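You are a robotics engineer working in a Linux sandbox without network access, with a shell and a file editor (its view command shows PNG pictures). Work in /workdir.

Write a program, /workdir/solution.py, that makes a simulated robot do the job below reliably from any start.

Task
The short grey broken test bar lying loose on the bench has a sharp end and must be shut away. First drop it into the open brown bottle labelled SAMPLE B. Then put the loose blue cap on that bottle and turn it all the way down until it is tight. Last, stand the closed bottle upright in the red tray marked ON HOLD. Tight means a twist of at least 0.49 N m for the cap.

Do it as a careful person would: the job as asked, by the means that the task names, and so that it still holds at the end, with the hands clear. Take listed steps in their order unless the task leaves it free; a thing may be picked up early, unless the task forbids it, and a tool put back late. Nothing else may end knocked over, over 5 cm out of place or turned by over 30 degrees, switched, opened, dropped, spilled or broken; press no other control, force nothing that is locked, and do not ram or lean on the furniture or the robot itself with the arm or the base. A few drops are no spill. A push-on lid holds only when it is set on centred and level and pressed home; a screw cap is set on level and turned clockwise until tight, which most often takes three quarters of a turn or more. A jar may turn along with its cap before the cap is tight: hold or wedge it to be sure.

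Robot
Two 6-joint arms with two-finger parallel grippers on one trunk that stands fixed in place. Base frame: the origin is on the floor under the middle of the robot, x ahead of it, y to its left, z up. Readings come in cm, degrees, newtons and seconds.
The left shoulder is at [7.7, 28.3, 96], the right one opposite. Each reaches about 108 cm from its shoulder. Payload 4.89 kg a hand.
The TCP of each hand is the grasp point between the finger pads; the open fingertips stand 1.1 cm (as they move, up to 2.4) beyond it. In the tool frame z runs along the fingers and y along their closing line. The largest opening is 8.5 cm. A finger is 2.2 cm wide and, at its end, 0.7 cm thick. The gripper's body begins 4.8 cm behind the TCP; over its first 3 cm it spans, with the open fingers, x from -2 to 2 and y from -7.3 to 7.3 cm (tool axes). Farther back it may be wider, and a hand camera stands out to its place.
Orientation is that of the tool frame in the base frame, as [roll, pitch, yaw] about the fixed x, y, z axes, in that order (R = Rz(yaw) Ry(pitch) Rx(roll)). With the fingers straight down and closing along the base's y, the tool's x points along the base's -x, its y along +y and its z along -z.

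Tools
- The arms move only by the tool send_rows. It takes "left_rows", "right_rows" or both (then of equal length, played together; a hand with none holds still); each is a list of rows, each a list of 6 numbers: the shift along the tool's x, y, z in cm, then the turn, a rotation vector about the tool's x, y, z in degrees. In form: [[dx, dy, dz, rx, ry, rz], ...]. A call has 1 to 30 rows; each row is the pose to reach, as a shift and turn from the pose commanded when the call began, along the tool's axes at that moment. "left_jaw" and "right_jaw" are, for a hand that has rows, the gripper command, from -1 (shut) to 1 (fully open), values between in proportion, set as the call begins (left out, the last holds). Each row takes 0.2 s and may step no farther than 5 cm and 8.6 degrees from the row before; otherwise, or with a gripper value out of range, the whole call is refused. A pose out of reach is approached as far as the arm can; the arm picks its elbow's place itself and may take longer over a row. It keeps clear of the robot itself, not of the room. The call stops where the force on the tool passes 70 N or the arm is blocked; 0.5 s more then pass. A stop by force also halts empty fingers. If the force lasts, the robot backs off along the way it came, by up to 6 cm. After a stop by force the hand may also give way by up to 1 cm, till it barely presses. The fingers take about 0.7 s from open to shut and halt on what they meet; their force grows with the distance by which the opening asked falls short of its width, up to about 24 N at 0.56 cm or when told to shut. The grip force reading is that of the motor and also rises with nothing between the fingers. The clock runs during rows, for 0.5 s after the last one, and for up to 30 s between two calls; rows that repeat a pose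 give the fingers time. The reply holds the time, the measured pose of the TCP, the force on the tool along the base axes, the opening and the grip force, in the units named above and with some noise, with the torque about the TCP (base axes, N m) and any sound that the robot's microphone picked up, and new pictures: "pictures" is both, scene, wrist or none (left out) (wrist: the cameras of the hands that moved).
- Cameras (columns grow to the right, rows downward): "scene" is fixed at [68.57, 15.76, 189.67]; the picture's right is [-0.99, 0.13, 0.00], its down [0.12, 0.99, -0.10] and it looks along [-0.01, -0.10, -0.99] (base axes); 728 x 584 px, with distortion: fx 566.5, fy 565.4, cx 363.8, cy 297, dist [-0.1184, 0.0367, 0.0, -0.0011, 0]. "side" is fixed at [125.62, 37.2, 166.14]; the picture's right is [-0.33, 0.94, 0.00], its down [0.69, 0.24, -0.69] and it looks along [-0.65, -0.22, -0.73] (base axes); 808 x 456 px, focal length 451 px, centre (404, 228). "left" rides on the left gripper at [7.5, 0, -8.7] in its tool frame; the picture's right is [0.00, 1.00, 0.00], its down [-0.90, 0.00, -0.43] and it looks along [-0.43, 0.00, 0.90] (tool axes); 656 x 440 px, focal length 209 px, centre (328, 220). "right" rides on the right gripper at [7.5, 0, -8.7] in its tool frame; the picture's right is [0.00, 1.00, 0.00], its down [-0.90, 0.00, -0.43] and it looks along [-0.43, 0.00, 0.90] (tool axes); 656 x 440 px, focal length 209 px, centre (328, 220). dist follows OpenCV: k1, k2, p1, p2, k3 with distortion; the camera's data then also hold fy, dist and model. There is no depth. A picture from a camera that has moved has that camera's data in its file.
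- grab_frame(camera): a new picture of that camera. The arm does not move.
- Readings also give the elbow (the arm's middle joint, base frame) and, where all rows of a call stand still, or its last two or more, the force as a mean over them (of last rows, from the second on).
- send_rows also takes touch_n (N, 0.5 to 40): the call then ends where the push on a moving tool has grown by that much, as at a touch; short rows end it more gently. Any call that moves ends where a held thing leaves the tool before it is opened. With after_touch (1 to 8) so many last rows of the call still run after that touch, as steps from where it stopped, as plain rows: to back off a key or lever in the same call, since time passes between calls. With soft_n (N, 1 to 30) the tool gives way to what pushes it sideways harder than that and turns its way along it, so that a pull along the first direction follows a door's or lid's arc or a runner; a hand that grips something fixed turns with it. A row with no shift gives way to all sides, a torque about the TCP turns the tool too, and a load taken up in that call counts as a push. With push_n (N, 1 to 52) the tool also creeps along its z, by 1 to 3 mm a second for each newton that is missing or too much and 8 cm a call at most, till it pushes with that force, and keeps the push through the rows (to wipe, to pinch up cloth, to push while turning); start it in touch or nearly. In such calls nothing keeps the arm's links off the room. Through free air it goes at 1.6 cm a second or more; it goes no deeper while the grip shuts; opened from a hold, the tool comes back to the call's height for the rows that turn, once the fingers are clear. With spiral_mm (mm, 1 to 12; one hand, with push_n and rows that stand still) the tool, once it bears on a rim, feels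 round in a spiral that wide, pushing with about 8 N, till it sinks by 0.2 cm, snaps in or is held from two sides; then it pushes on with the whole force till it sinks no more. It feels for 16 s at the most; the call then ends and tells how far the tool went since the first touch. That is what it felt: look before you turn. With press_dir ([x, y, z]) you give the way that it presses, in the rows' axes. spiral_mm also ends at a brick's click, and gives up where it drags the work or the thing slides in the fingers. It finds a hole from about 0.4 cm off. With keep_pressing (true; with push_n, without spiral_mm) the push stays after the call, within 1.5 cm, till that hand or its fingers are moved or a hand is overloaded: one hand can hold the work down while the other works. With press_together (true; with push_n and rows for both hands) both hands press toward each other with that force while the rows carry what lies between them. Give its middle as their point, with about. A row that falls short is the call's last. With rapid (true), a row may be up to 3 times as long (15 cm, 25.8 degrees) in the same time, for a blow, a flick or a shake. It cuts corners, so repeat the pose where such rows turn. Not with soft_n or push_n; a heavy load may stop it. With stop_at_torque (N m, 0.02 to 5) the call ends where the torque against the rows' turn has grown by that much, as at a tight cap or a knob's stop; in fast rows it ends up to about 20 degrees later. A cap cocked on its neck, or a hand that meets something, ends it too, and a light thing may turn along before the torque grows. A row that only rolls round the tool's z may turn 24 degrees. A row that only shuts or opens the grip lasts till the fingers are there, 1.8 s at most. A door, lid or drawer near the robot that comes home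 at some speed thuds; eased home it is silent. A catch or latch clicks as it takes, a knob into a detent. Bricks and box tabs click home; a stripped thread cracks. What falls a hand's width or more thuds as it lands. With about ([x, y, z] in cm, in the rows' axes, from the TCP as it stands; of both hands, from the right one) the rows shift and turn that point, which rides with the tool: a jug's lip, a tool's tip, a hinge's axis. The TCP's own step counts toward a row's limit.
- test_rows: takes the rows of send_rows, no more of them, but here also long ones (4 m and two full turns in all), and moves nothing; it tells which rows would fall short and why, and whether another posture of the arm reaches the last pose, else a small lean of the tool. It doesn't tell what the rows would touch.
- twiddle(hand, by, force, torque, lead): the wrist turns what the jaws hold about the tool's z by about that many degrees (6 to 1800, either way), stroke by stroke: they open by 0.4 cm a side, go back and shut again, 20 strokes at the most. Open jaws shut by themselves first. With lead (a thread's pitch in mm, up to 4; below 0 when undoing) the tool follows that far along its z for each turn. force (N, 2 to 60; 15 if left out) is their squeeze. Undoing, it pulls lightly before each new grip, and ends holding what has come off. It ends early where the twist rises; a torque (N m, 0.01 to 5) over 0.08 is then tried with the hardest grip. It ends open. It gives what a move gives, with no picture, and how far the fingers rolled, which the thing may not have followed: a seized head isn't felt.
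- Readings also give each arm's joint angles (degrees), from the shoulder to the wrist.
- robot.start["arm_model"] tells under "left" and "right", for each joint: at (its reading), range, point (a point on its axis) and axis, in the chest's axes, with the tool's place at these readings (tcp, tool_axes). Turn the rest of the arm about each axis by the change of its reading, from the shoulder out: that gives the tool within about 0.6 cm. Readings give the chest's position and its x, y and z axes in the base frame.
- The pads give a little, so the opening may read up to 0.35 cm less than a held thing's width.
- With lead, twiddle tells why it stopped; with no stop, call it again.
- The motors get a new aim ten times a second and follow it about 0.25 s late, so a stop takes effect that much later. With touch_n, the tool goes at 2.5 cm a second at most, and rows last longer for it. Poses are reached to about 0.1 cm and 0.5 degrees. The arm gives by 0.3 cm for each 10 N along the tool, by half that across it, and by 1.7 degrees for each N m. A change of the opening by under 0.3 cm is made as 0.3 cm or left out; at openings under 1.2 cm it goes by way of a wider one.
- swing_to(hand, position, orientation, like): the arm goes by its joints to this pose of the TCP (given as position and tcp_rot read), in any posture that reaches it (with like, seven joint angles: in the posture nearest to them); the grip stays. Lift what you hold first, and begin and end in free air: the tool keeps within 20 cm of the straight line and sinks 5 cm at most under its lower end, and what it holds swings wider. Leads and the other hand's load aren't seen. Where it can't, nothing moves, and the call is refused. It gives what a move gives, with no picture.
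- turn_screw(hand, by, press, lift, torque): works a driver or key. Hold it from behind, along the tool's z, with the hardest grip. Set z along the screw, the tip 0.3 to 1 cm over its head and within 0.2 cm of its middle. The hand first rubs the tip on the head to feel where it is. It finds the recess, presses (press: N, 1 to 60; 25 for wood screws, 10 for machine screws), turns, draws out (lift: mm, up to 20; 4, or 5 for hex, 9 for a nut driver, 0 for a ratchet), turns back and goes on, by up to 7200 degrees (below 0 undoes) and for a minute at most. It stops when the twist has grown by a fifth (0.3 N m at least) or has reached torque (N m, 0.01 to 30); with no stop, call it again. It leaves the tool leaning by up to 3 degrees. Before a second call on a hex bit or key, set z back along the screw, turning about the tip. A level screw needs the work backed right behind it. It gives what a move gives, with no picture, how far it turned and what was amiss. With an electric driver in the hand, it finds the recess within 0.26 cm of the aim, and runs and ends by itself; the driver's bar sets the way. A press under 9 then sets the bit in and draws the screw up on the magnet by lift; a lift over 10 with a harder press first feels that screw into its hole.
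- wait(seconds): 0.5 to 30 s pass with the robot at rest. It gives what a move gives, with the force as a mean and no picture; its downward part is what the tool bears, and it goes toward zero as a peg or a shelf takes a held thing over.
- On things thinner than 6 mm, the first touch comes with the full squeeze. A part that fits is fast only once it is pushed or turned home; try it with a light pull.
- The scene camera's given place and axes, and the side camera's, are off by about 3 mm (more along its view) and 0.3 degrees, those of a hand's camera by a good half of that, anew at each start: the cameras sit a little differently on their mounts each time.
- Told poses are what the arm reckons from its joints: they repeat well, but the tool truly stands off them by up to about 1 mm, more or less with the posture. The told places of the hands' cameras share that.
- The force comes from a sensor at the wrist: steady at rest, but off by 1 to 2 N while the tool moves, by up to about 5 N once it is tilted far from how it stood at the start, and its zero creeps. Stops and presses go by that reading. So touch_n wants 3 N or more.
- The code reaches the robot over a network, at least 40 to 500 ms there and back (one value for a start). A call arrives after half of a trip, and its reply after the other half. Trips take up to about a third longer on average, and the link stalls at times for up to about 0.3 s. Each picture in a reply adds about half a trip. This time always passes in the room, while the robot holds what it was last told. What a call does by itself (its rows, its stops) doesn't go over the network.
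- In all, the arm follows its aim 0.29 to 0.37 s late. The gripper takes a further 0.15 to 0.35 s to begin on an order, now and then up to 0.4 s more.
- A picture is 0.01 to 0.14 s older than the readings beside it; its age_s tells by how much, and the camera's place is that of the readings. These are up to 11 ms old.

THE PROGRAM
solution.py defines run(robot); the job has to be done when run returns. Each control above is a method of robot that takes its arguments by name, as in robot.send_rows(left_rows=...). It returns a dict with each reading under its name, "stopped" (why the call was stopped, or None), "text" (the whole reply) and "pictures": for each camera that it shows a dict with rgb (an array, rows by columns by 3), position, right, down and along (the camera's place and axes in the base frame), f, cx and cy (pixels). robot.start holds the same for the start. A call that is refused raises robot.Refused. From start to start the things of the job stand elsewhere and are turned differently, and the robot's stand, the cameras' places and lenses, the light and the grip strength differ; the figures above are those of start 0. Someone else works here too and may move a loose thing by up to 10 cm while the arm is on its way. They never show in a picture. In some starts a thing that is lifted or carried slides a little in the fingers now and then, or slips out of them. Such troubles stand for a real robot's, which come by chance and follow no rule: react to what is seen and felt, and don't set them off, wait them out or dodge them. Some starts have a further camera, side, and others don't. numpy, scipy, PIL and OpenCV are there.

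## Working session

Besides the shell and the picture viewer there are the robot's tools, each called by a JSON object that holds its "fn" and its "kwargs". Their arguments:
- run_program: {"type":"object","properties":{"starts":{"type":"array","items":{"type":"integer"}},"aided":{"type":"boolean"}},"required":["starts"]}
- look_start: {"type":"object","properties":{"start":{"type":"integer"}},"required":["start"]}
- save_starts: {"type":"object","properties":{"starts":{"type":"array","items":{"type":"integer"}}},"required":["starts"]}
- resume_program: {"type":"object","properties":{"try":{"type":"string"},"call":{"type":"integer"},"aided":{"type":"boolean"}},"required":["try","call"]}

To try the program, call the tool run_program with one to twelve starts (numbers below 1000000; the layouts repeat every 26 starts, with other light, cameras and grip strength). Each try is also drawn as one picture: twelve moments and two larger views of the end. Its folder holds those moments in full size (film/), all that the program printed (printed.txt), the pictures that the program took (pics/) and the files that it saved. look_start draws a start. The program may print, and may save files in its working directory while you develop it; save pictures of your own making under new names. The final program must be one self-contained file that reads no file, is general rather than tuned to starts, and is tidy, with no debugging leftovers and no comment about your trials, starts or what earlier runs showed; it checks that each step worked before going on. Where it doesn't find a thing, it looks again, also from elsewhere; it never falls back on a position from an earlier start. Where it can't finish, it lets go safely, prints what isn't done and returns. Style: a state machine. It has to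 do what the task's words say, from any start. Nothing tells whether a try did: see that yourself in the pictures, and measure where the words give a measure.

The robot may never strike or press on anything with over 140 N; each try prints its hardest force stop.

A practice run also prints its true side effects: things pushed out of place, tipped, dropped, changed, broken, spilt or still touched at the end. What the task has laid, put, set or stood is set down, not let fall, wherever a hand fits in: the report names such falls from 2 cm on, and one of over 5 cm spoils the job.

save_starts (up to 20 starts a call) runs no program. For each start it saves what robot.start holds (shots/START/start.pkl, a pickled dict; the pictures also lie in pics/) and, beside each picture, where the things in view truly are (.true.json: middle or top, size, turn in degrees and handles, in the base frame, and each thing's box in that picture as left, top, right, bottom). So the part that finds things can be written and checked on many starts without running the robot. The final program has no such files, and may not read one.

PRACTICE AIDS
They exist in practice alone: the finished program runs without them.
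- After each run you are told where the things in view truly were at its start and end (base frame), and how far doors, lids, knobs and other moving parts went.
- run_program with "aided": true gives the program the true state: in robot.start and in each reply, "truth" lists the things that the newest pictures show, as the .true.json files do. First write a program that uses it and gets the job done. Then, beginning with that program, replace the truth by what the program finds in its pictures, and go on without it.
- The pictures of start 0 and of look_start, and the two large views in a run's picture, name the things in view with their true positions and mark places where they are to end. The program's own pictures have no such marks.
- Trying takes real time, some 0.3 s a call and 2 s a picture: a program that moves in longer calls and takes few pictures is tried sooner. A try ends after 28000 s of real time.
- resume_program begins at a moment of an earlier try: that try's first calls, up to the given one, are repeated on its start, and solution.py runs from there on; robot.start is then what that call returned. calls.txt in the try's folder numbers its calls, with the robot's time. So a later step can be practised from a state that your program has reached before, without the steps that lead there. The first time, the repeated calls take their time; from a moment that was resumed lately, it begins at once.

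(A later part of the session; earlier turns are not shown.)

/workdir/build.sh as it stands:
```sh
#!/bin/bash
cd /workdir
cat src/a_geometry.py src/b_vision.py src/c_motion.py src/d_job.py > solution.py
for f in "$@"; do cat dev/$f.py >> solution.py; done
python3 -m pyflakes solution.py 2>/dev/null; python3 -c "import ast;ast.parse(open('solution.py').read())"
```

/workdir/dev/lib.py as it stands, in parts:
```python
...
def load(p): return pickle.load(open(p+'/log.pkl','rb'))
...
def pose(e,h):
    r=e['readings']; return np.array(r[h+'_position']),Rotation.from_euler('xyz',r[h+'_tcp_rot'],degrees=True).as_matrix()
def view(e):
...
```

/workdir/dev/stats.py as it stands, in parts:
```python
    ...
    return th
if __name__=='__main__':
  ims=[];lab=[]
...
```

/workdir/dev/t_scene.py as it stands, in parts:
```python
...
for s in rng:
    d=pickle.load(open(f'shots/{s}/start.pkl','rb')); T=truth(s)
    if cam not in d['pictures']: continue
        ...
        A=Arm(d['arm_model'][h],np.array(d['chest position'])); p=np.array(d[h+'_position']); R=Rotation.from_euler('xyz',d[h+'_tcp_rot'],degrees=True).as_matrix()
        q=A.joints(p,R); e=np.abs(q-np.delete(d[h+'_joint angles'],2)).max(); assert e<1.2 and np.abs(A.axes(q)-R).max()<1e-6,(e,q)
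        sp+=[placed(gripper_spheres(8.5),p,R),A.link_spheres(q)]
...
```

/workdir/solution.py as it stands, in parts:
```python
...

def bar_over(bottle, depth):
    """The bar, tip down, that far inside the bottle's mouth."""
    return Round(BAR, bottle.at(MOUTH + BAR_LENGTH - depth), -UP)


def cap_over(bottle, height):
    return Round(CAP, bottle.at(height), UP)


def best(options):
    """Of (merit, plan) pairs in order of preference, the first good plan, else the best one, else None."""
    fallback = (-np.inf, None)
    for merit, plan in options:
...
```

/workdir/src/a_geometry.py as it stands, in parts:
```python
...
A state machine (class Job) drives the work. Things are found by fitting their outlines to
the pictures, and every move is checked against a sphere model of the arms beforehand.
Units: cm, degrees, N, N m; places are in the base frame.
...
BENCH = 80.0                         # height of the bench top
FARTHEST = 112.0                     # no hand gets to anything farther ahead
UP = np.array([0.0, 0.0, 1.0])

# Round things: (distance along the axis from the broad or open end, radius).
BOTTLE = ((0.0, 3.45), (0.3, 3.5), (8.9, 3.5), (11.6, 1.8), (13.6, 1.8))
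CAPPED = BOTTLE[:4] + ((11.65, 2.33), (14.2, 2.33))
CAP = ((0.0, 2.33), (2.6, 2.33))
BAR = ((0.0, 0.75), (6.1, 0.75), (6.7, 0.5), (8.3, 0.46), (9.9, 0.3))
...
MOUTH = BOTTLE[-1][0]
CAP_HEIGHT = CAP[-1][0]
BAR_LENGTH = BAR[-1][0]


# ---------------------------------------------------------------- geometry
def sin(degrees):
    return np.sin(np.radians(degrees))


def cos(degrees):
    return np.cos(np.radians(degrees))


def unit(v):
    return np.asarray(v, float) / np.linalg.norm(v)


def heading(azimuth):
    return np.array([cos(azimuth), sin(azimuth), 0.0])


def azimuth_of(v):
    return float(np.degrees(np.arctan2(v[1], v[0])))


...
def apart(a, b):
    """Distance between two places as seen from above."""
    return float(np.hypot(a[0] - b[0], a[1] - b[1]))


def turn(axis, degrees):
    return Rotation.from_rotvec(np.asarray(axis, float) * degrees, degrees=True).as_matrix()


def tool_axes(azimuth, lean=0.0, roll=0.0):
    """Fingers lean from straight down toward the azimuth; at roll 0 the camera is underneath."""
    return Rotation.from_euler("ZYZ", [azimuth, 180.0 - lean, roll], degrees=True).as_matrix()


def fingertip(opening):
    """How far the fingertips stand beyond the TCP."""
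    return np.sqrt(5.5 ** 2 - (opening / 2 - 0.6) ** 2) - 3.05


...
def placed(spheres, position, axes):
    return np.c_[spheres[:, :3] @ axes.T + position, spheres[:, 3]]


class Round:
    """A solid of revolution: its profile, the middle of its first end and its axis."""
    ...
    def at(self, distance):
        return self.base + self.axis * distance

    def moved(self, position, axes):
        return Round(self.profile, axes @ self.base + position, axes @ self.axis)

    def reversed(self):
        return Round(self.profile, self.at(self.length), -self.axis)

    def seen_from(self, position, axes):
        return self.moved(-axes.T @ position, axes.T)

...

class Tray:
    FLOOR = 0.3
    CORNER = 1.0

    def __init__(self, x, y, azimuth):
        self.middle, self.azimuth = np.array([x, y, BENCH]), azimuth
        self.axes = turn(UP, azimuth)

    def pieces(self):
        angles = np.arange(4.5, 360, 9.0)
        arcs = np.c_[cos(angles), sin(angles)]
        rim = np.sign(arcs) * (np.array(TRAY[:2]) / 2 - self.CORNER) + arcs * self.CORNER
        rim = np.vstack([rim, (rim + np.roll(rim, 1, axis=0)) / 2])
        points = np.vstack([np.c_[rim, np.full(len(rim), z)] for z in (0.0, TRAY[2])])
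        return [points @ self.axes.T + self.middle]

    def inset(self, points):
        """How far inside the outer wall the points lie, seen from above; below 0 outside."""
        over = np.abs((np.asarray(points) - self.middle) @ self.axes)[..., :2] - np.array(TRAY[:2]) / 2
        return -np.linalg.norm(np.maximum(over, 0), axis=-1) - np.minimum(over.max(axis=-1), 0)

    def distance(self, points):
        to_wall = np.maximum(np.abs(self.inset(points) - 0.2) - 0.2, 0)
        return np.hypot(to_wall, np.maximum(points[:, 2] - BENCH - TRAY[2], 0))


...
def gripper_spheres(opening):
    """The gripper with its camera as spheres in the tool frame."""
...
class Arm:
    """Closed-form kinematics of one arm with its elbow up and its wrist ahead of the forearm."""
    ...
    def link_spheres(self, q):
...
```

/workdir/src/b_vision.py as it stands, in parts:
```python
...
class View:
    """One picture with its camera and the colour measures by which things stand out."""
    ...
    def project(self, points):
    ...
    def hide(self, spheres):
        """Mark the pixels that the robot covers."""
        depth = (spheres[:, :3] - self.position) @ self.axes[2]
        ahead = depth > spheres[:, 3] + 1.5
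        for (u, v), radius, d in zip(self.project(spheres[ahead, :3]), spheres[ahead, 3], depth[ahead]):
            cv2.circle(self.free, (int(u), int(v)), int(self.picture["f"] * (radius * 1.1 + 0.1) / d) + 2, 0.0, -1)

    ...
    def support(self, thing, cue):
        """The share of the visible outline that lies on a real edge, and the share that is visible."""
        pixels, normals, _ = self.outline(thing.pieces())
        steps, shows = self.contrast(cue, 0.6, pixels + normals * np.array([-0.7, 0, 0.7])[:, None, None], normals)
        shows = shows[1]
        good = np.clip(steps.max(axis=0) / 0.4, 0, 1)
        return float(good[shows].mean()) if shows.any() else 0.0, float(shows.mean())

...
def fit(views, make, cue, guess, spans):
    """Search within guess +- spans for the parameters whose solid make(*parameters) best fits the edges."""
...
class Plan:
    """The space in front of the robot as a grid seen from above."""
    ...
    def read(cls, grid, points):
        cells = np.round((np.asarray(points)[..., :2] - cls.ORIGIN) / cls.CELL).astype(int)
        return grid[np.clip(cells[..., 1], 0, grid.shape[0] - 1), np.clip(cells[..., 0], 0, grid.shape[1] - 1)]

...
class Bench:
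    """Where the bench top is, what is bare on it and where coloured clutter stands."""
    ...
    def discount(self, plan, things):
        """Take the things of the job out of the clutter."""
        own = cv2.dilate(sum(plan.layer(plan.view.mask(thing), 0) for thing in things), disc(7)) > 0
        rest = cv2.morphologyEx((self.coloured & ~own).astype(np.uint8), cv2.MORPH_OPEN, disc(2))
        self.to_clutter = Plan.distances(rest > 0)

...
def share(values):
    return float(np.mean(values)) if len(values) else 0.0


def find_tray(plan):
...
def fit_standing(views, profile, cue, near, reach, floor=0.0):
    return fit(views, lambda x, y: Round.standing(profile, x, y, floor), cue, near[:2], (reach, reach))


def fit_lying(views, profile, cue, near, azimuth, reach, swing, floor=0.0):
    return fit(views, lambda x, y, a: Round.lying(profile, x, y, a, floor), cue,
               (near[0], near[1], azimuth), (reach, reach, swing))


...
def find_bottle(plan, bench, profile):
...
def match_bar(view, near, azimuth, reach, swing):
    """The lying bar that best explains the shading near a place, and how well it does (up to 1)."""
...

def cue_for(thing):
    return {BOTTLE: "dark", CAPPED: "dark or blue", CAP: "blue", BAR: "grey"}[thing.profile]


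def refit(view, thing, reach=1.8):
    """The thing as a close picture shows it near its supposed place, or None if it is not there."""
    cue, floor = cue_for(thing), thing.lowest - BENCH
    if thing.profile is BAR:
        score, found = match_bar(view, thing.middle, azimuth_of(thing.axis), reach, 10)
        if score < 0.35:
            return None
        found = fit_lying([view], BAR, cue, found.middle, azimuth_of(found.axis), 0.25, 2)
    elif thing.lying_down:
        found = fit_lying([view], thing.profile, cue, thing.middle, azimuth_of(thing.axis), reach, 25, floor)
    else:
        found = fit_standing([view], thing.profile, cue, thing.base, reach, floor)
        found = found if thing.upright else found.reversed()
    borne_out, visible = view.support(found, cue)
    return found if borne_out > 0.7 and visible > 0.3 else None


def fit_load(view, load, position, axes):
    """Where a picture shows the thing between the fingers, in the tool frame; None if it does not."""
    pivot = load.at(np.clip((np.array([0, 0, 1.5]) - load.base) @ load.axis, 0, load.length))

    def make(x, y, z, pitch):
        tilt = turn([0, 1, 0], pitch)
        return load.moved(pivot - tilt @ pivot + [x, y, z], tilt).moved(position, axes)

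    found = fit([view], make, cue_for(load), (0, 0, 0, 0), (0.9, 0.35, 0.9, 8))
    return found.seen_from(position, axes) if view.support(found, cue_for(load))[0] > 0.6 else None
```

```bash
cd /workdir && cp -r src src_v1 && cat > src/c_motion.py <<'E'


# ---------------------------------------------------------------- moving

class Setback(Exception):
    """A step did not work; the message tells what was seen or felt."""


class Grip:
    """A way to take a round thing.

    The tool's z meets the thing's axis at `station`, `depth` beyond the TCP, and makes the angle
    `slant` with the way back along that axis. With `camera` 1 the camera is toward the first end.
    """

    def __init__(self, station, slant, depth, width=0.0, opening=OPEN, stand_off=0.0, camera=1):
        self.station, self.slant, self.depth, self.camera = station, slant, depth, camera
        self.width, self.opening, self.stand_off = width, opening, stand_off

    def pose(self, thing, azimuth, back=0.0):
        """The tool's pose on the thing; it comes from above if that lies, else toward the azimuth."""
        inward = -UP if thing.lying_down else heading(azimuth)
        inward = unit(inward - (inward @ thing.axis) * thing.axis)
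        z = sin(self.slant) * inward - cos(self.slant) * thing.axis
        x = -self.camera * (cos(self.slant) * inward + sin(self.slant) * thing.axis)
        return thing.at(self.station) - (self.depth + back) * z, np.c_[x, np.cross(z, x), z]


def bar_grip(slant, camera):
    """Close to the bar's centre of mass, with the fingertips just off the bench."""
    lean = abs(slant - 90)
    height = 0.15 + fingertip(1.5) * cos(lean) + 1.1 * sin(lean)
    return Grip(3.4, slant, (height - BAR[0][1]) / cos(lean), 1.55, 3.6, 6.0, camera)


def cap_grip(slant, camera=1):
    lean = min(slant, 180 - slant)
    depth = (0.35 + fingertip(4.6) * cos(lean) + 1.1 * sin(lean) - CAP_HEIGHT / 2) / cos(lean)
    return Grip(CAP_HEIGHT / 2, slant, depth, 4.65, 6.4, 5.0, camera)


def bottle_grip(station, slant):
    return Grip(station, slant, 0.5, 6.95, OPEN, 9.0)


WOUND = 325          # clockwise turn that is left in a wrist that is wound back
DROP_GRIPS = [bar_grip(slant, -1) for slant in (90, 100, 112)]
BAR_GRIPS = [bar_grip(slant, camera) for slant in (90, 70, 110, 55, 125) for camera in (-1, 1)]
SCREW_GRIP = cap_grip(0)
CAP_GRIPS = [cap_grip(slant, camera) for slant in (0, 25, 45, 135) for camera in (1, -1)]
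HOLD_GRIPS = [bottle_grip(5.6, 65), bottle_grip(5.2, 62)]
BOTTLE_GRIPS = [bottle_grip(7.0, 55), bottle_grip(7.3, 65), bottle_grip(7.0, 45)]


def line(start, end, step=2.5):
    """Poses along a straight way, without the first."""
    twist = Rotation.from_matrix(start[1].T @ end[1]).as_rotvec(degrees=True)
    count = int(np.ceil(max(np.linalg.norm(end[0] - start[0]) / step, np.linalg.norm(twist) / 7.0, 1)))
    return [(start[0] + (end[0] - start[0]) * t, start[1] @ turn(twist, t)) for t in np.arange(1, count + 1) / count]


def shifted(pose, offset):
    return pose[0] + offset, pose[1]


def alike(pose, other, distance, degrees):
    angle = np.degrees(Rotation.from_matrix(pose[1].T @ other[1]).magnitude())
    return np.linalg.norm(pose[0] - other[0]) < distance and angle < degrees


def placing(load, target, axes):
    """The tool pose, turned as little as may be from these axes, that brings its load to the target."""
    axes = Rotation.from_rotvec(np.cross(axes @ load.axis, target.axis)).as_matrix() @ axes
    return target.middle - axes @ load.middle, axes


class Hand:
    """One arm with its gripper: its readings, what it holds and its basic moves."""

    def __init__(self, rig, name):
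        self.rig, self.name = rig, name
        self.arm = Arm(rig.readings["arm_model"][name], np.array(rig.readings["chest position"]))
        self.rest = (self.arm.base + [34.0, 0.0, 19.0], tool_axes(0))
        self.grip = None                     # how the fingers are closed on something
        self.load = None                     # what they have lifted, in the tool frame
        self.camera_error = np.zeros(3)      # in the tool frame

    def reading(self, name):
        return np.array(self.rig.readings[f"{self.name}_{name}"], float)

    @property
    def pose(self):
        return self.reading("position"), Rotation.from_euler("xyz", self.reading("tcp_rot"), degrees=True).as_matrix()

    @property
    def joints(self):
        return np.delete(self.reading("joint angles"), 2)

    @property
    def opening(self):
        return float(self.reading("gripper_width"))

    @property
    def other(self):
        return self.rig.right if self is self.rig.left else self.rig.left

    @property
    def carried(self):
        """The load in the base frame."""
        return self.load.moved(*self.pose)

    @property
    def roll_left(self):
        """How far the wrist can still turn clockwise."""
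        return Arm.HIGH[5] + self.arm.side * self.joints[5]

    def spheres(self, pose=None, opening=None):
        """The gripper and the arm as spheres, now or at a pose; None if that is out of reach."""
        joints = self.joints if pose is None else self.arm.joints(*pose)
        if joints is None:
            return None
        gripper = gripper_spheres(round(opening or self.opening, 1))
        return np.vstack([placed(gripper, *(pose or self.pose)), self.arm.link_spheres(joints)])

    def downward(self, position, roll_left):
        """The pose with the fingers straight down and that much clockwise turn left; None if out of reach."""
        joints = self.arm.joints(position, tool_axes(azimuth_of(position - self.arm.base)))
        if joints is None:
            return None
        joints[5] = self.arm.side * (roll_left - Arm.HIGH[5])
        return position, self.arm.axes(joints)

    def send(self, rows, opening=None, **options):
        """Play rows; return why the call stopped, or None."""
        if opening is not None:
            options[f"{self.name}_jaw"] = float(np.clip(2 * opening / OPEN - 1, -1, 1))
        options[f"{self.name}_rows"] = [[float(v) for v in row] for row in rows]
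        stopped = self.rig.call("send_rows", **options)["stopped"]
        if self.load and "left the tool" in (stopped or ""):
            self.lose_hold()
        for hand in self.rig.hands:
            if hand.grip and hand.opening < hand.grip.width - 0.6:
                hand.lose_hold()
        return stopped

    def lose_hold(self):
        self.grip = self.load = None
        raise Setback(f"the {self.name} hand lost what it held")

    def follow(self, poses, opening=None, **options):
        """Run through the poses, in as many calls as it takes; return why that stopped, or None."""
        poses = list(poses) + [poses[-1]]
        while poses:
            position, axes = self.pose
            poses[:1] = line(self.pose, poses[0], 4.5)
            rows = []
            while poses and len(rows) < 30 and (not rows or np.linalg.norm(rows[-1][3:]) < 110):
                aim = poses.pop(0)
                twist = Rotation.from_matrix(axes.T @ aim[1]).as_rotvec(degrees=True)
                rows.append(np.r_[axes.T @ (aim[0] - position), twist])
            stopped = self.send(rows, opening, **options)
            if stopped:
                return stopped
            if not alike(self.pose, aim, 1.5, 6.0):
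                return "it fell short"
        return None

    def go(self, poses, opening=None):
        """Run through poses in free air."""
        stopped = self.follow(poses, opening)
        if stopped:
            raise Setback(f"the {self.name} arm did not get through: {stopped}")

    def move(self, pose):
        """Go straight to a pose and take out what error remains."""
        self.go(line(self.pose, pose))
        if not alike(self.pose, pose, 0.12, 1.0):
            self.go(line(self.pose, pose))

    def feel(self, pose, force=4.0):
        """Creep straight toward a pose; True if something is touched on the way."""
        return bool(self.follow(line(self.pose, pose, 0.4), touch_n=force))

    def roll(self, degrees, step, **options):
        """Turn about the fingers' line, clockwise as seen along them."""
        angles = np.linspace(0, degrees, int(np.ceil(abs(degrees) / step)) + 1)[1:]
        stopped = len(angles) and self.send([[0, 0, 0, 0, 0, angle] for angle in angles], **options)
        if stopped:
            raise Setback(f"the {self.name} wrist did not get round: {stopped}")

    def set_fingers(self, opening):
        self.send([np.zeros(6)] * 5, opening)

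    def close_on(self, grip):
        self.set_fingers(0.0)
        if abs(self.opening - grip.width) > 0.45:
            width = self.opening
            self.set_fingers(grip.opening)
            self.draw_back(grip.stand_off)
            raise Setback(f"the {self.name} fingers closed to {width:.1f} cm instead of {grip.width:.1f}")
        self.grip = grip

    def release(self):
        opening, self.grip, self.load = self.grip.opening, None, None
        self.set_fingers(opening)

    def let_go(self):
        """Open the fingers and draw them off along their own length."""
        distance = self.grip.stand_off
        self.release()
        self.draw_back(distance)

    def draw_back(self, distance):
        self.go(line(self.pose, shifted(self.pose, -distance * self.pose[1][:, 2]), 1.5))


class Rig:
    """The robot with its newest readings."""

    def __init__(self, robot):
        self.robot = robot
        self.readings = dict(robot.start)
        self.fixed_cameras = [name for name in ("scene", "side") if name in robot.start["pictures"]]
        self.left, self.right = self.hands = Hand(self, "left"), Hand(self, "right")

    @property
    def carrier(self):
        """The hand that has a load, if any."""
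        return next((hand for hand in self.hands if hand.load), None)

    @property
    def upper_first(self):
        return sorted(self.hands, key=lambda hand: -hand.pose[0][2])

    def call(self, control, **arguments):
        try:
            reply = getattr(self.robot, control)(**arguments)
        except self.robot.Refused as refusal:
            raise Setback(f"a call was refused: {refusal}") from None
        self.readings.update(reply)
        return reply

    def view(self, camera):
        view = View(self.call("grab_frame", camera=camera)["pictures"][camera])
        for hand in self.hands:
            if hand.name == camera:
                view.position = view.position - hand.pose[1] @ hand.camera_error
        view.hide(np.vstack([hand.spheres() for hand in self.hands]))
        return view


class Room:
    """What is known to stand on the bench, and the ways through it."""

    LEAST = 1.2          # the narrowest gap that a hand is sent through
    AMPLE = 3.0

    def __init__(self):
        self.bench = self.tray = None
        self.things = {}
        self.failed = []     # poses in which taking a thing did not work

    def gap(self, spheres, skip=None):
        """The distance from the spheres to the nearest thing on the bench."""
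        solids = [self.bench, self.tray] + [thing for kind, thing in self.things.items() if kind != skip]
        return min([(solid.distance(spheres[:, :3]) - spheres[:, 3]).min() for solid in solids if solid] or [np.inf])

    def clearance(self, hand, pose, opening=None, load=None, skip=None, others=None, floor=0.0):
        """The narrowest gap round a hand at a pose; below 0 where it cannot be there."""
        spheres = hand.spheres(pose, opening)
        if spheres is None:
            return -np.inf
        if load is not None:
            spheres = np.vstack([spheres, placed(load.spheres(), *pose)])
        if (spheres[:, 2] - spheres[:, 3]).min() < BENCH + floor - 0.1:
            return -np.inf
        others = hand.other.spheres() if others is None else others
        to_other = (cdist(spheres[:, :3], others[:, :3]) - spheres[:, 3:] - others[:, 3]).min()
        return min(self.gap(spheres, skip), to_other + 0.5)

    def way(self, hand, goal, opening=None):
        """Poses that lead up and across to over the goal, and those that lead down to it, clear of everything."""
        start, first, last = hand.pose, hand.joints, hand.arm.joints(*goal)
        if last is None:
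            raise Setback(f"the {hand.name} hand cannot reach that far")
        width = max(hand.opening, opening or 0.0)
        if hand.load is None:
            margin, stride, heights = 2.5, 3.5, BENCH + np.array([23.0, 30.0, 17.0, 38.0, 11.0])
        else:
            grounded = start[0][2] - hand.carried.lowest + BENCH
            margin, stride = 1.3, 2.0
            heights = np.maximum(grounded + np.array([1.5, 4.5, 8, 12, 17, 22, 28]), goal[0][2])

        def clearance(pose, floor=0.0):
            return self.clearance(hand, pose, width, hand.load, floor=floor)

        leave, arrive = (min(margin, max(clearance(end), -1.0) - 0.2) for end in (start, goal))
        turns = Rotation.from_matrix([hand.arm.axes(q) for q in np.linspace(first, last, 25)])
        swing = 24 * np.degrees((turns[:-1].inv() * turns[1:]).magnitude().max())
        for height in heights:
            a, b = (np.r_[end[0][:2], max(end[0][2], height)] for end in (start, goal))
            count = int(np.ceil(max(swing / 6.0, np.linalg.norm(b - a) / stride, 1)))
            across = [(a + (b - a) * t, hand.arm.axes(first + (last - first) * t))
                      for t in np.arange(1, count + 1) / count]
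            up, down = line(start, (a, start[1]), stride), line((b, goal[1]), goal)
            if (all(clearance(pose, 0.7) >= min(margin, max(leave, arrive) + 0.2) for pose in across)
                    and all(clearance(pose, -1.0) >= leave for pose in up)
                    and all(clearance(pose) >= arrive for pose in down)):
                return up + across, down
        raise Setback(f"there is no clear way for the {hand.name} hand")

    def travel(self, hand, goal, opening=None):
        over, down = self.way(hand, goal, opening)
        hand.go(over + down, opening)

    def approach(self, hand, grip, thing, skip=None, others=None, lift=0.0):
        """The merit of the best azimuth from which the hand can use the grip on the thing, and that azimuth."""
        straight = azimuth_of(thing.middle - hand.arm.base)
        if thing.lying_down:
            options = [(0.0, straight)]
        elif grip.slant == 0:
            poses = [(left, hand.downward(grip.pose(thing, 0)[0], left)) for left in range(WOUND, 0, -30)]
            options = [(0.003 * (WOUND - left), azimuth_of(-pose[1][:, 0])) for left, pose in poses if pose]
        else:
            options = [(0.012 * abs(swing), straight + swing) for swing in range(-75, 76, 15)]
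        best = None
        for cost, azimuth in sorted(options, key=lambda option: option[0]):
            if best and best[0] >= self.AMPLE - cost:
                break
            poses = [grip.pose(thing, azimuth, back) for back in (0.0, grip.stand_off / 2, grip.stand_off)]
            cost += 1.5 * sum(alike(poses[0], pose, 2.0, 20.0) for pose in self.failed)
            gap = self.AMPLE
            for pose in poses + [shifted(poses[0], UP * lift)]:
                if gap >= self.LEAST:
                    gap = min(gap, self.clearance(hand, pose, grip.opening, skip=skip or thing.kind, others=others))
            if gap >= self.LEAST and (best is None or gap - cost > best[0]):
                best = gap - cost, azimuth
        return best

    def free_places(self, kind, near, room):
        """Bare places with that much room to the other things, the nearest first."""
        places = Plan.XY[::12, ::12].reshape(-1, 2)
        places = places[(Plan.read(self.bench.to_marks, places) > 4.0) & (Plan.read(self.bench.to_edge, places) > 8.0)]
        places = places[np.argsort(np.linalg.norm(places - near[:2], axis=1))]
        return [(x, y) for x, y in places[:150] if self.gap(np.array([[x, y, BENCH + 1.0, 0.0]]), kind) > room]
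E
python3 - <<'E'
import re
p='/workdir/src/a_geometry.py'; s=open(p).read()
s=s.replace('''UP = np.array([0.0, 0.0, 1.0])
''','''OPEN = 8.5                           # the widest opening of the fingers
UP = np.array([0.0, 0.0, 1.0])
''').replace("FLOOR = 0.3","FLOOR = 0.4")
s=s.replace('''BAR_LENGTH = BAR[-1][0]
''','''BAR_LENGTH = BAR[-1][0]
CAP_SEAT = 12.0                      # height of the cap's rim over the bottle's foot before it is turned
''')
s=s.replace('''class Tray:
''','''def bar_over(bottle, depth):
    """The bar, tip down, that far inside the bottle's mouth."""
    return Round(BAR, bottle.at(MOUTH + BAR_LENGTH - depth), -bottle.axis)


def cap_over(bottle, height):
    """The cap with its rim at that height over the bottle's foot."""
    return Round(CAP, bottle.at(height), bottle.axis)


class Tray:
''')
open(p,'w').write(s)
p='/workdir/src/b_vision.py'; s=open(p).read()
s=s[:s.index('def cue_for')]+'''def cue_for(thing):
    return {BOTTLE: "dark", CAPPED: "dark or blue", CAP: "blue", BAR: "grey"}[thing.profile]


def in_sight(view, thing):
    return view.support(thing, "dark")[1] > 0.35


def borne_out(views, thing, cue, least):
    """Whether the thing's outline shows well in the pictures that have it in sight."""
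    shares = [good for good, visible in (view.support(thing, cue) for view in views) if visible > 0.25]
    return share(shares) > least


def refit(views, thing, reach=1.8):
    """The thing as the pictures show it near its supposed place, or None if it is not there."""
    cue, floor = cue_for(thing), thing.lowest - BENCH
    if thing.profile is BAR:
        score, found = match_bar(views[0], thing.middle, azimuth_of(thing.axis), reach, 10)
        if score < 0.35:
            return None
        found = fit_lying(views, BAR, cue, found.middle, azimuth_of(found.axis), 0.25, 2)
    elif thing.lying_down:
        found = fit_lying(views, thing.profile, cue, thing.middle, azimuth_of(thing.axis), reach, 25, floor)
    else:
        found = fit_standing(views, thing.profile, cue, thing.base, reach, floor)
        found = found if thing.upright else found.reversed()
    return found if borne_out(views, found, cue, 0.6) else None


def refit_tray(view, tray):
    found = fit([view], Tray, "red", (tray.middle[0], tray.middle[1], tray.azimuth), (1.8, 1.8, 6))
    return found if borne_out([view], found, "red", 0.6) else None


def fit_held_bar(views, bar, station, axes):
    """The bar between the fingers as the pictures show it, or None. It can slide, and pivot at the pads."""
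    pivot, closing = bar.at(station), axes[:, 1]

    def make(slide, sideways, outward, pitch):
        axis = turn(closing, pitch) @ bar.axis
        return Round(BAR, pivot + (slide - station) * axis + sideways * closing + outward * axes[:, 2], axis)

    found = fit(views, make, "grey", (0, 0, 0, 0), (1.2, 0.35, 0.5, 12))
    return found if borne_out(views, found, "grey", 0.6) else None


def face(view, thing, station, radius):
    """The pixels of a disc across the thing's axis."""
    side = unit(np.cross(thing.axis, [0.6, 0.8, 0.0]))
    angles = np.arange(0, 360, 15)[:, None]
    rim = thing.at(station) + radius * (cos(angles) * side + sin(angles) * np.cross(thing.axis, side))
    mask = np.zeros(view.free.shape, np.uint8)
    cv2.fillConvexPoly(mask, np.round(view.project(rim)).astype(np.int32), 1)
    return (mask > 0) & (view.free > 0)


def shows_bar_inside(view, bottle):
    """Whether the bright end of the bar shows through the mouth."""
    return True


def shows_hollow(view, cap):
    """Whether the upper face of a standing cap is its open one, which has the shading of the inner wall."""
    return False


def wears_cap(view, bottle):
    return share(view.inside(cap_over(bottle, CAP_SEAT), view.blue) > 0.18) > 0.5
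'''
open(p,'w').write(s)
E
cat > src/d_job.py <<'E'


# ---------------------------------------------------------------- planning

BAR_DEPTH = 4.6                      # how far the bar is put into the bottle before it is let go
TRAY_HOVER = 4.5                     # how high the bottle is carried over the tray's floor
WORK_PLACE = np.array([74.0, 0.0])   # where both hands have the easiest reach

Taking = collections.namedtuple("Taking", "hand grip azimuth")


def first_good(options):
    """Of (merit, plan) pairs in order of preference, the first good plan, else the best one, else None."""
    fallback = (-np.inf, None)
    for merit, plan in options:
        if merit > 1.7:
            return plan
        fallback = max(fallback, (merit, plan), key=lambda pair: pair[0])
    return fallback[1]


class Planner:
    """Chooses hands, grips and places. A method gives None where there is no way."""

    def __init__(self, rig, room):
        self.rig, self.room = rig, room

    def hands_for(self, thing):
        return sorted(self.rig.hands, key=lambda hand: apart(hand.arm.base, thing.middle))

    def insertion(self, hand, grip):
        bottle = self.room.things["bottle"]
        return self.room.approach(hand, grip, bar_over(bottle, BAR_DEPTH), skip="bottle", lift=BAR_DEPTH + 3)

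    def bar_taking(self):
        """How to take the bar so that it can be put into the bottle."""
        bar = self.room.things["bar"]

        def options():
            for grip, hand in itertools.product(DROP_GRIPS, self.hands_for(bar)):
                pick = self.room.approach(hand, grip, bar, lift=10)
                if pick and self.insertion(hand, grip):
                    yield pick[0], Taking(hand, grip, pick[1])

        return first_good(options())

    def watch_pose(self, watcher, azimuth):
        """Where a hand's camera sees the bottle's mouth from the side, as against that azimuth."""
        for distance, angle in itertools.product((13, 20, 30), (90, 70, 110, 55)):
            pose = Grip(MOUTH + 3, 48, distance).pose(self.room.things["bottle"], azimuth - watcher.arm.side * angle)
            if self.room.clearance(watcher, pose, OPEN) > 4.0:
                return pose
        return None

    def sweep(self, capper):
        """All the room that a hand needs to put the cap on and turn it."""
        seated = cap_over(self.room.things["bottle"], CAP_SEAT)
        poses = [capper.downward(SCREW_GRIP.pose(seated, 0, back)[0], left)
                 for back in (-0.5, 6.0) for left in range(WOUND, 0, -40)]
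        return None if None in poses else np.vstack([capper.spheres(pose, SCREW_GRIP.opening) for pose in poses])

    def capping(self):
        """How one hand holds the bottle and the other takes the cap, if that is still loose."""
        bottle, cap = self.room.things["bottle"], self.room.things.get("cap")

        def options():
            for capper in self.hands_for(cap or bottle):
                holder, needed = capper.other, self.sweep(capper)
                pick = self.room.approach(capper, SCREW_GRIP, cap, lift=15) if cap else (np.inf, None)
                if needed is None or pick is None:
                    continue
                if cap:
                    needed = np.vstack([needed, capper.spheres(SCREW_GRIP.pose(cap, pick[1]), SCREW_GRIP.opening)])
                for grip in HOLD_GRIPS:
                    hold = self.room.approach(holder, grip, bottle, others=needed)
                    if hold:
                        plan = Taking(holder, grip, hold[1]), Taking(capper, SCREW_GRIP, pick[1])
                        yield min(pick[0], hold[0]), plan

        return first_good(options())

    def transfer(self, thing, grips, targets):
        """How to take a thing so that it can be brought to the first of the targets that allows it."""
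        picks = [(hand, grip, self.room.approach(hand, grip, thing, lift=TRAY_HOVER))
                 for grip in grips for hand in self.hands_for(thing)]
        picks = [(hand, grip, pick) for hand, grip, pick in picks if pick]

        def options():
            for target in targets:
                for hand, grip, pick in picks:
                    put = self.room.approach(hand, grip, target, lift=TRAY_HOVER)
                    if put:
                        yield min(pick[0], put[0]), (Taking(hand, grip, pick[1]), target)

        return first_good(options()) if picks else None

    def tray_places(self):
        """The closed bottle in the tray: in its middle, or nearer if the reach is short."""
        tray = self.room.tray
        places = [tray.middle + distance * unit((hand.arm.base - tray.middle) * [1, 1, 0])
                  for distance in (1.0, 2.0) for hand in self.hands_for(tray)]
        return [Round.standing(CAPPED, x, y, Tray.FLOOR) for x, y, _ in [tray.middle] + places]

    def bench_places(self, thing, near, lying):
        places = self.room.free_places(thing.kind, near, 11.0)[:40:2]
        if lying:
            return [Round.lying(thing.profile, x, y, azimuth) for x, y in places for azimuth in (0, 180, 270)]
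        return [Round.standing(thing.profile, x, y) for x, y in places]

    def better_places(self, kind, suits):
        """Places on the bench where, with the thing there, suits() holds. A cap on its back is laid on its side."""
        things = self.room.things
        thing = things[kind]
        for target in self.bench_places(thing, WORK_PLACE, kind == "bar" or thing.axis[2] < -0.7):
            things[kind] = target
            good = suits is None or suits()
            things[kind] = thing
            if good:
                yield target

    def rearrangement(self, remedies):
        """How to do the first of the remedies that can be done: to bring a thing to a place that suits."""
        grips = {"bottle": BOTTLE_GRIPS + HOLD_GRIPS, "cap": CAP_GRIPS, "bar": BAR_GRIPS}
        for kind, suits in remedies:
            if kind in self.room.things:
                places = itertools.islice(self.better_places(kind, suits), 6)
                plan = self.transfer(self.room.things[kind], grips[kind], places)
                if plan:
                    return plan
        return None


# ---------------------------------------------------------------- the job

TIGHT = 0.49                         # the twist that the task asks for
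TWIST_AIM = 0.68                     # leaves a margin for friction and the sensor's error
LOOKOUTS = ((78.0, 18.0), (78.0, -18.0), (70.0, 45.0), (70.0, -45.0), (88.0, 10.0))


class State(enum.Enum):
    SURVEY = enum.auto()
    CHOOSE = enum.auto()
    TAKE_BAR = enum.auto()
    AIM_BAR = enum.auto()
    DROP_BAR = enum.auto()
    INSPECT_BOTTLE = enum.auto()
    HOLD_BOTTLE = enum.auto()
    TAKE_CAP = enum.auto()
    SET_CAP = enum.auto()
    GRIP_CAP = enum.auto()
    TURN_CAP = enum.auto()
    TAKE_BOTTLE = enum.auto()
    STORE_BOTTLE = enum.auto()
    REARRANGE = enum.auto()
    PUT_DOWN = enum.auto()
    RECOVER = enum.auto()
    GIVE_UP = enum.auto()
    REPORT = enum.auto()


class Job:
    """The state machine: each state is the method of its name and returns the next state."""

    MOST_VISITS = 18                 # of any one state

    def __init__(self, robot):
        self.rig, self.room = Rig(robot), Room()
        self.planner = Planner(self.rig, self.room)
        self.things = self.room.things
        self.plan = None
        self.bar_in = False          # believed to be in the bottle
        self.bar_dropped = False     # let go inside the mouth
        self.bar_sought = False      # looked for all over the bench in vain
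        self.bar_seen = False        # seen in the bottle
        self.cap_on = self.tight = self.stored = False
        self.turned = 0.0            # how far the cap has been turned on
        self.load_setbacks = 0       # since the load was lifted

    def run(self):
        state, visits = State.SURVEY, collections.Counter()
        while state:
            visits[state] += 1
            state = state if visits[state] <= self.MOST_VISITS else State.GIVE_UP
            state = self.attempt(getattr(self, state.name.lower()))

    def attempt(self, step):
        """Do a step. Whatever goes wrong in it, the hands are then brought to safety."""
        try:
            return step()
        except Exception as trouble:
            print(f"Setback in {step.__name__}: {trouble}.")
            return State.RECOVER

    # -- looking

    def park(self):
        for hand in self.rig.upper_first:
            if not hand.grip and not alike(hand.pose, hand.rest, 1.0, 5.0):
                self.room.travel(hand, hand.rest, OPEN)

    def views(self):
        """Pictures of the bench from one place after another."""
        for camera in self.rig.fixed_cameras + [hand.name for hand in self.rig.hands if hand.load]:
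            yield self.rig.view(camera)
        for x, y in LOOKOUTS:
            place = np.array([x, y, BENCH + 34.0])
            hand = min(self.rig.hands, key=lambda hand: (bool(hand.load), apart(hand.arm.base, place)))
            pose = place, tool_axes(azimuth_of(place - hand.arm.base), 10)
            self.park()
            if self.room.clearance(hand, pose, OPEN) > 6.0:
                self.room.travel(hand, pose, OPEN)
                yield self.rig.view(hand.name)

    def missing(self, found):
        wanted = ["tray", "bottle"] + ["cap"] * (not self.cap_on) + ["bar"] * (not self.bar_in)
        held = self.rig.carrier and self.rig.carrier.load.kind
        return [kind for kind in wanted if kind != held and not found.get(kind)]

    def search(self, plan, found):
        """Add what a picture shows of the missing things to those found."""
        clear_view = not found and not self.rig.carrier
        found["tray"] = found.get("tray") or find_tray(plan)
        renew = found["tray"] and (clear_view or not self.room.bench)
        if renew:
            self.room.bench = Bench(plan, found["tray"])
        bench = self.room.bench
        if bench and "bottle" in self.missing(found):
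            bottle = found["bottle"] = find_bottle(plan, bench, CAPPED if self.cap_on else BOTTLE)
            if bottle and self.bar_seen and not self.tight and not self.rig.carrier:
                self.cap_on = wears_cap(plan.view, bottle)
                found["bottle"] = Round(CAPPED if self.cap_on else BOTTLE, bottle.base, bottle.axis)
        for kind, find in (("cap", find_cap), ("bar", find_bar)):
            if bench and kind in self.missing(found):
                found[kind] = find(plan, bench)
        if renew:
            bench.discount(plan, [thing for thing in found.values() if thing])

    def survey(self):
        """Clear the view and find all that the job still needs."""
        self.park()
        found = {}
        for view in self.views():
            self.search(Plan(view), found)
            if not self.missing(found):
                break
        missing = self.missing(found)
        found = {kind: thing for kind, thing in found.items() if thing and not (kind == "cap" and self.cap_on)}
        if "cap" in found and "cap" in self.things and found["cap"].axis @ self.things["cap"].axis < -0.5:
            found["cap"] = found["cap"].reversed()
        self.room.tray = found.pop("tray", self.room.tray)
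        if missing in ([], ["bar"]):
            self.things.clear()
        self.things.update(found)
        self.park()
        if missing == ["bar"]:
            self.bar_in = self.bar_sought = True
        elif missing and self.rig.carrier:
            return State.PUT_DOWN
        elif missing:
            raise Setback("I do not find the " + " or the ".join(missing))
        return State.CHOOSE

    def sight(self, kind, views):
        """Measure a thing from near by."""
        thing = refit(views, self.things[kind])
        if thing is None:
            raise Setback(f"the {kind} is not where it was")
        self.things[kind] = thing
        return thing

    def mind_bottle(self, hand):
        """Before a hand goes down, make sure that the bottle has not been moved."""
        bottle, missed = self.things["bottle"], False
        for camera in [hand.name] + self.rig.fixed_cameras:
            view = self.rig.view(camera)
            if in_sight(view, bottle):
                if refit([view], bottle):
                    return
                missed = True
        if missed:
            raise Setback("the bottle is not where it was")

    # -- deciding

    def choose(self):
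        if self.rig.carrier:
            return self.go_on_with(self.rig.carrier)
        planner, bottle = self.planner, self.things["bottle"]
        if self.tight:
            self.stored = bottle.upright and self.room.tray.inset(bottle.base) > bottle.radius - 0.6
            if self.stored:
                return State.REPORT
            state, self.plan = State.TAKE_BOTTLE, planner.transfer(bottle, BOTTLE_GRIPS, planner.tray_places())
            remedies = [("bottle", None)]
        elif not bottle.upright:
            state, self.plan, remedies = None, None, [("bottle", None)]
        elif not self.bar_in:
            state, self.plan = State.TAKE_BAR, planner.bar_taking()
            remedies = [("bottle", lambda: planner.bar_taking() and planner.capping()),
                        ("bottle", planner.bar_taking), ("bar", planner.bar_taking), ("bar", None),
                        ("cap", planner.bar_taking), ("bottle", None)]
        elif "cap" in self.things and not self.things["cap"].upright:
            state, self.plan, remedies = None, None, [("cap", None), ("bottle", None)]
        else:
            state, self.plan = State.INSPECT_BOTTLE, planner.capping()
            remedies = [("bottle", planner.capping), ("cap", planner.capping), ("cap", None), ("bottle", None)]
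        if self.plan:
            return state
        self.plan = planner.rearrangement(remedies)
        if self.plan:
            return State.REARRANGE
        raise Setback("no hand can get at the things as they lie")

    def go_on_with(self, hand):
        """After a setback with a load in hand: try once more, or put it down to take it anew."""
        if self.load_setbacks < 2:
            if hand.load.kind == "bottle" and self.tight:
                return State.STORE_BOTTLE
            if hand.grip in DROP_GRIPS and self.things["bottle"].upright and self.planner.insertion(hand, hand.grip):
                return State.AIM_BAR
        return State.PUT_DOWN

    # -- handling

    def take(self, taking, kind, measured=None):
        """Come at a thing, look at it from near by and close the fingers on it."""
        hand, grip, azimuth = taking
        over, down = self.room.way(hand, grip.pose(self.things[kind], azimuth, grip.stand_off), grip.opening)
        hand.go(over, grip.opening)
        if not hand.other.grip:
            self.mind_bottle(hand)
        hand.go(down)
        self.room.failed.append(grip.pose(self.things[kind], azimuth))
        view = self.rig.view(hand.name)
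        thing = self.sight(kind, [view])
        if kind == "cap" and not thing.lying_down and shows_hollow(view, thing) == thing.upright:
            self.things[kind] = thing.reversed()
            raise Setback("the cap stands the other way up")
        if measured and apart(thing.middle, measured.middle) < 1.4:
            thing = self.things[kind] = measured
        hand.move(grip.pose(thing, azimuth, grip.stand_off - 1.5))
        self.close_in(hand, grip, grip.pose(thing, azimuth))
        self.room.failed.pop()
        position, axes = hand.pose
        self.things[kind] = thing.moved(axes[:, 1] * ((position - thing.at(grip.station)) @ axes[:, 1]), np.eye(3))

    def close_in(self, hand, grip, goal):
        """Feel the last stretch to a thing and close the fingers on it."""
        if hand.feel(goal):
            if not alike(hand.pose, goal, 0.6, 3.0):
                hand.draw_back(grip.stand_off)
                raise Setback("the fingers met something on their way")
            hand.draw_back(0.2)
        hand.close_on(grip)

    def pick_up(self, taking, kind):
        hand = taking.hand
        self.take(taking, kind)
        hand.load, self.load_setbacks = self.things.pop(kind).seen_from(*hand.pose), 0
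        hand.go(line(hand.pose, shifted(hand.pose, UP), 0.5))

    def hover(self, targets, height):
        """Bring the load over the first of the places that it can get to; return the pose to stand it there."""
        hand = self.rig.carrier
        for target in targets:
            put = self.room.approach(hand, hand.grip, target, lift=height)
            if put:
                pose = placing(hand.load, target, hand.grip.pose(target, put[1])[1])
                self.room.travel(hand, shifted(pose, UP * height))
                return pose
        raise Setback(f"the {hand.load.kind} cannot be brought to its place")

    def set_down(self, pose):
        """Lower the load till it is borne, and let go."""
        hand = self.rig.carrier
        kind = hand.load.kind
        if not hand.feel(shifted(pose, -1.5 * UP)):
            raise Setback(f"nothing bears the {kind}")
        if hand.pose[0][2] > pose[0][2] + 2.1:
            raise Setback(f"the {kind} met something on the way down")
        self.things[kind] = hand.carried
        hand.let_go()

    def rearrange(self):
        taking, target = self.plan
        self.pick_up(taking, target.kind)
        self.set_down(self.hover([target], 2.0))
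        return State.SURVEY

    def put_down(self):
        thing = self.rig.carrier.carried
        standing, lying = (self.planner.bench_places(thing, thing.middle, lying) for lying in (False, True))
        self.set_down(self.hover(lying if thing.kind == "bar" else standing + lying, 2.0))
        return State.SURVEY

    # -- the bar

    def take_bar(self):
        self.pick_up(self.plan, "bar")
        return State.AIM_BAR

    def bar_pose(self, depth, axes):
        return placing(self.rig.carrier.load, bar_over(self.things["bottle"], depth), axes)

    def aim_bar(self):
        """Bring the bar, tip down, before the mouth; measure both with the two hands' cameras; go over it."""
        hand = self.rig.carrier
        azimuth = self.planner.insertion(hand, hand.grip)[1]
        axes = hand.grip.pose(bar_over(self.things["bottle"], 0), azimuth)[1]
        self.room.travel(hand, shifted(self.bar_pose(-2.5, axes), -4.0 * heading(azimuth)))
        lookout = self.planner.watch_pose(hand.other, azimuth)
        if lookout:
            self.room.travel(hand.other, lookout, OPEN)
        views = [self.rig.view(camera.name) for camera in [hand, hand.other][:2 if lookout else 1]]
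        bar = fit_held_bar(views, hand.carried, hand.grip.station, hand.pose[1])
        if bar is None:
            raise Setback("I cannot make out the bar between the fingers")
        if lookout:
            hand.load = bar.seen_from(*hand.pose)
        for view in views:
            view.hide(bar.spheres())
        self.sight("bottle", views)
        hand.move(self.bar_pose(-1.5, axes))
        return State.DROP_BAR

    def drop_bar(self):
        hand = self.rig.carrier
        over, inside = hand.pose, self.bar_pose(BAR_DEPTH, hand.pose[1])
        if hand.feel(inside, 3.5) and not alike(hand.pose, inside, 0.6, 5.0):
            hand.move(shifted(over, UP))
            raise Setback("the bar met the bottle")
        self.bar_in = self.bar_dropped = True
        hand.let_go()
        return State.SURVEY

    # -- the cap

    def inspect_bottle(self):
        """Look into the bottle for the bar. Two looks half a turn apart also cancel the camera's error."""
        hand = self.plan[1].hand
        hand.camera_error = np.zeros(3)
        over = self.things["bottle"].at(MOUTH + 5.5)
        self.room.travel(hand, hand.downward(over, WOUND - 225), OPEN)
        places, seen = [], self.cap_on
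        for roll_left in (WOUND - 225, WOUND - 45, WOUND - 135, WOUND - 315):
            if seen and len(places) >= 2:
                break
            hand.roll(hand.roll_left - roll_left, 15)
            view = self.rig.view(hand.name)
            bottle = self.sight("bottle", [view])
            places.append((bottle.base, hand.pose[1]))
            seen = seen or shows_bar_inside(view, bottle)
        (first, axes), (second, _) = places[:2]
        if apart(first, second) > 1.3:
            raise Setback("the looks at the bottle disagree")
        hand.camera_error = axes.T @ (first - second) / 2
        self.things["bottle"] = Round(bottle.profile, (first + second) / 2, UP)
        self.bar_seen = seen and (self.bar_seen or not self.cap_on)
        if not seen and not self.bar_sought:
            self.bar_in = False
            raise Setback("I do not see the bar in the bottle")
        self.bar_in = seen or self.bar_dropped
        return State.HOLD_BOTTLE if self.bar_in else State.GIVE_UP

    def hold_bottle(self):
        self.park()
        self.take(self.plan[0], "bottle", measured=self.things["bottle"])
        return State.GRIP_CAP if self.cap_on else State.TAKE_CAP

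    def take_cap(self):
        self.pick_up(self.plan[1], "cap")
        return State.SET_CAP

    def set_cap(self):
        """Lower the cap over the neck; where it bears on the rim, feel round for the way down."""
        hand, bottle = self.rig.carrier, self.things["bottle"]
        axes = hand.downward(bottle.at(MOUTH + 3), WOUND)[1]

        def pose(height):
            return placing(hand.load, cap_over(bottle, height), axes)

        def excess():
            return hand.carried.base[2] - bottle.base[2] - CAP_SEAT

        self.room.travel(hand, pose(MOUTH + 2.0))
        for offset in np.outer([0.0, 0.7, -0.7], heading(self.plan[0].azimuth)):
            hand.move(shifted(pose(MOUTH + 1.5), offset))
            touched = hand.feel(shifted(pose(CAP_SEAT - 0.8), offset), 5.0)
            if touched and excess() > 0.6:
                hand.send([np.zeros(6)] * 3, push_n=8, spiral_mm=8)
            if touched and abs(excess()) < 0.6:
                self.things["bottle"] = Round(CAPPED, bottle.base, UP)
                hand.load, self.cap_on, self.turned = None, True, 0.0
                return State.TURN_CAP
            hand.move(shifted(hand.pose, UP * (MOUTH + 1.5 - CAP_SEAT - excess())))
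        raise Setback("the cap does not go over the neck")

    def grip_cap(self):
        """Take the cap on the neck with the wrist wound back. While it is free, it settles level."""
        hand = self.plan[1].hand
        place = SCREW_GRIP.pose(cap_over(self.things["bottle"], CAP_SEAT - 0.25), 0)[0]
        if hand.grip:
            place[:2] = hand.pose[0][:2]
            hand.release()
            hand.roll(hand.roll_left - WOUND, 18)
            hand.move((place, hand.pose[1]))
            hand.close_on(SCREW_GRIP)
        else:
            self.room.travel(hand, hand.downward(place + 5.0 * UP, WOUND), SCREW_GRIP.opening)
            self.close_in(hand, SCREW_GRIP, hand.downward(place, WOUND))
        return State.TURN_CAP

    def turn_cap(self):
        """One stroke of the wrist, in steps that get short as the twist rises."""
        hand = self.plan[1].hand
        self.rig.call("wait", seconds=0.5)
        zero = hand.reading("moment")[2]
        twist = stroke = firm = 0.0
        while twist < TWIST_AIM and firm < 36:
            step = 20.0 if twist < 0.15 else 6.0
            if hand.roll_left < step + 3:
                return State.GRIP_CAP
            hand.roll(step, 5, **({"push_n": 8} if twist < 0.15 else {}))
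            twist = hand.reading("moment")[2] - zero
            stroke, self.turned = stroke + step, self.turned + step
            firm += step * (twist > TIGHT + 0.07)
            if twist > 0.3 and self.turned < 150:
                hand.roll(-stroke, 8)
                self.turned = 150.0
                raise Setback("the cap binds too early")
        self.tight = True
        for hand in self.rig.upper_first:
            hand.let_go()
        return State.SURVEY

    # -- the tray

    def take_bottle(self):
        self.pick_up(self.plan[0], "bottle")
        return State.STORE_BOTTLE

    def store_bottle(self):
        """Carry the bottle over the tray, true up its place by a picture that shows both, and stand it down."""
        hand = self.rig.carrier
        pose = self.hover(self.planner.tray_places(), TRAY_HOVER)
        for view in map(self.rig.view, self.rig.fixed_cameras):
            if in_sight(view, self.room.tray):
                bottle = refit([view], hand.carried)
                view.hide(placed(hand.load.spheres(), *hand.pose) + [0, 0, 0, 0.5])
                tray = refit_tray(view, self.room.tray)
                if tray is None:
                    raise Setback("the tray is not where it was")
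                if bottle:
                    error = bottle.middle - hand.carried.middle + self.room.tray.middle - tray.middle
                    pose = shifted(pose, -error * [1, 1, 0])
                    hand.move(shifted(pose, UP * TRAY_HOVER))
                    break
        self.set_down(pose)
        return State.SURVEY

    # -- the end, and what went wrong

    def recover(self):
        """Let go of what stands by itself; a load stays in the hand."""
        self.load_setbacks += 1
        for hand in self.rig.upper_first:
            if hand.grip and not hand.load:
                hand.let_go()
        return State.SURVEY

    def give_up(self):
        self.attempt(self.recover)
        if self.rig.carrier:
            self.attempt(self.put_down)
        self.attempt(self.park)
        return State.REPORT

    def report(self):
        steps = (("put the bar into the bottle", self.bar_seen or (self.bar_in and self.bar_dropped)),
                 ("turn the cap tight", self.tight), ("stand the bottle in the red tray", self.stored))
        for step, done in steps:
            print(f"{'Done' if done else 'Not done'}: {step}.")
        if self.bar_in and self.bar_dropped and not self.bar_seen:
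            print("The bar was let go inside the mouth, but I could not see it in the bottle.")


def run(robot):
    Job(robot).run()
E
cat > dev/tail.py <<'E'


# ================= development logging (never in the final program)
import pickle, sys, traceback, builtins
np.set_printoptions(precision=2, suppress=True, linewidth=200)
NAMES = {'pulled bar half': 'bar', 'lab bottle': 'bottle', 'cap': 'cap', 'red hold tray': 'tray'}
LOG = []
LINES = []
TRUE = {}
def print(*a):
    line = ' '.join(str(x) for x in a); LINES.append(line)
    if line.startswith(('Setback', 'Not done', '!', 'The bar')): builtins.print(len(LOG), line[:150])
def err(kind, thing):
    t = TRUE.get(kind)
    return None if t is None or thing is None else thing.middle - np.array(t['centre'])
_fhb = fit_held_bar
def fit_held_bar(views, bar, station, axes):
    f = _fhb(views, bar, station, axes); t = TRUE.get('bar')
    print('   held', len(LOG), 'belief err', err('bar', bar), 'true tilt', t and t['tilt'], 'fit err', err('bar', f), 'fit pitch', f and round(float(np.degrees(np.cross(bar.axis, f.axis) @ axes[:, 1])), 1), f and [np.round(v.support(f, 'grey'), 2) for v in views])
    return f
_refit = refit
def refit(views, thing, reach=1.8):
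    f = _refit(views, thing, reach)
    print('   refit', len(LOG), sys._getframe(1).f_code.co_name, thing.kind, 'err', err(thing.kind, f) if f else 'FAILED', 'was', err(thing.kind, thing), [np.round(v.support(f or thing, cue_for(thing)), 2) for v in views])
    return f
class Dev(Job):
    def __init__(self, robot):
        super().__init__(robot)
        call = self.rig.call
        def logged(control, **a):
            rep = call(control, **a)
            fr = sys._getframe(1); names = []
            while fr and len(names) < 10:
                names.append(fr.f_code.co_name); fr = fr.f_back
            for t in rep.get('truth') or []:
                if t['name'] in NAMES: TRUE[NAMES[t['name']]] = t
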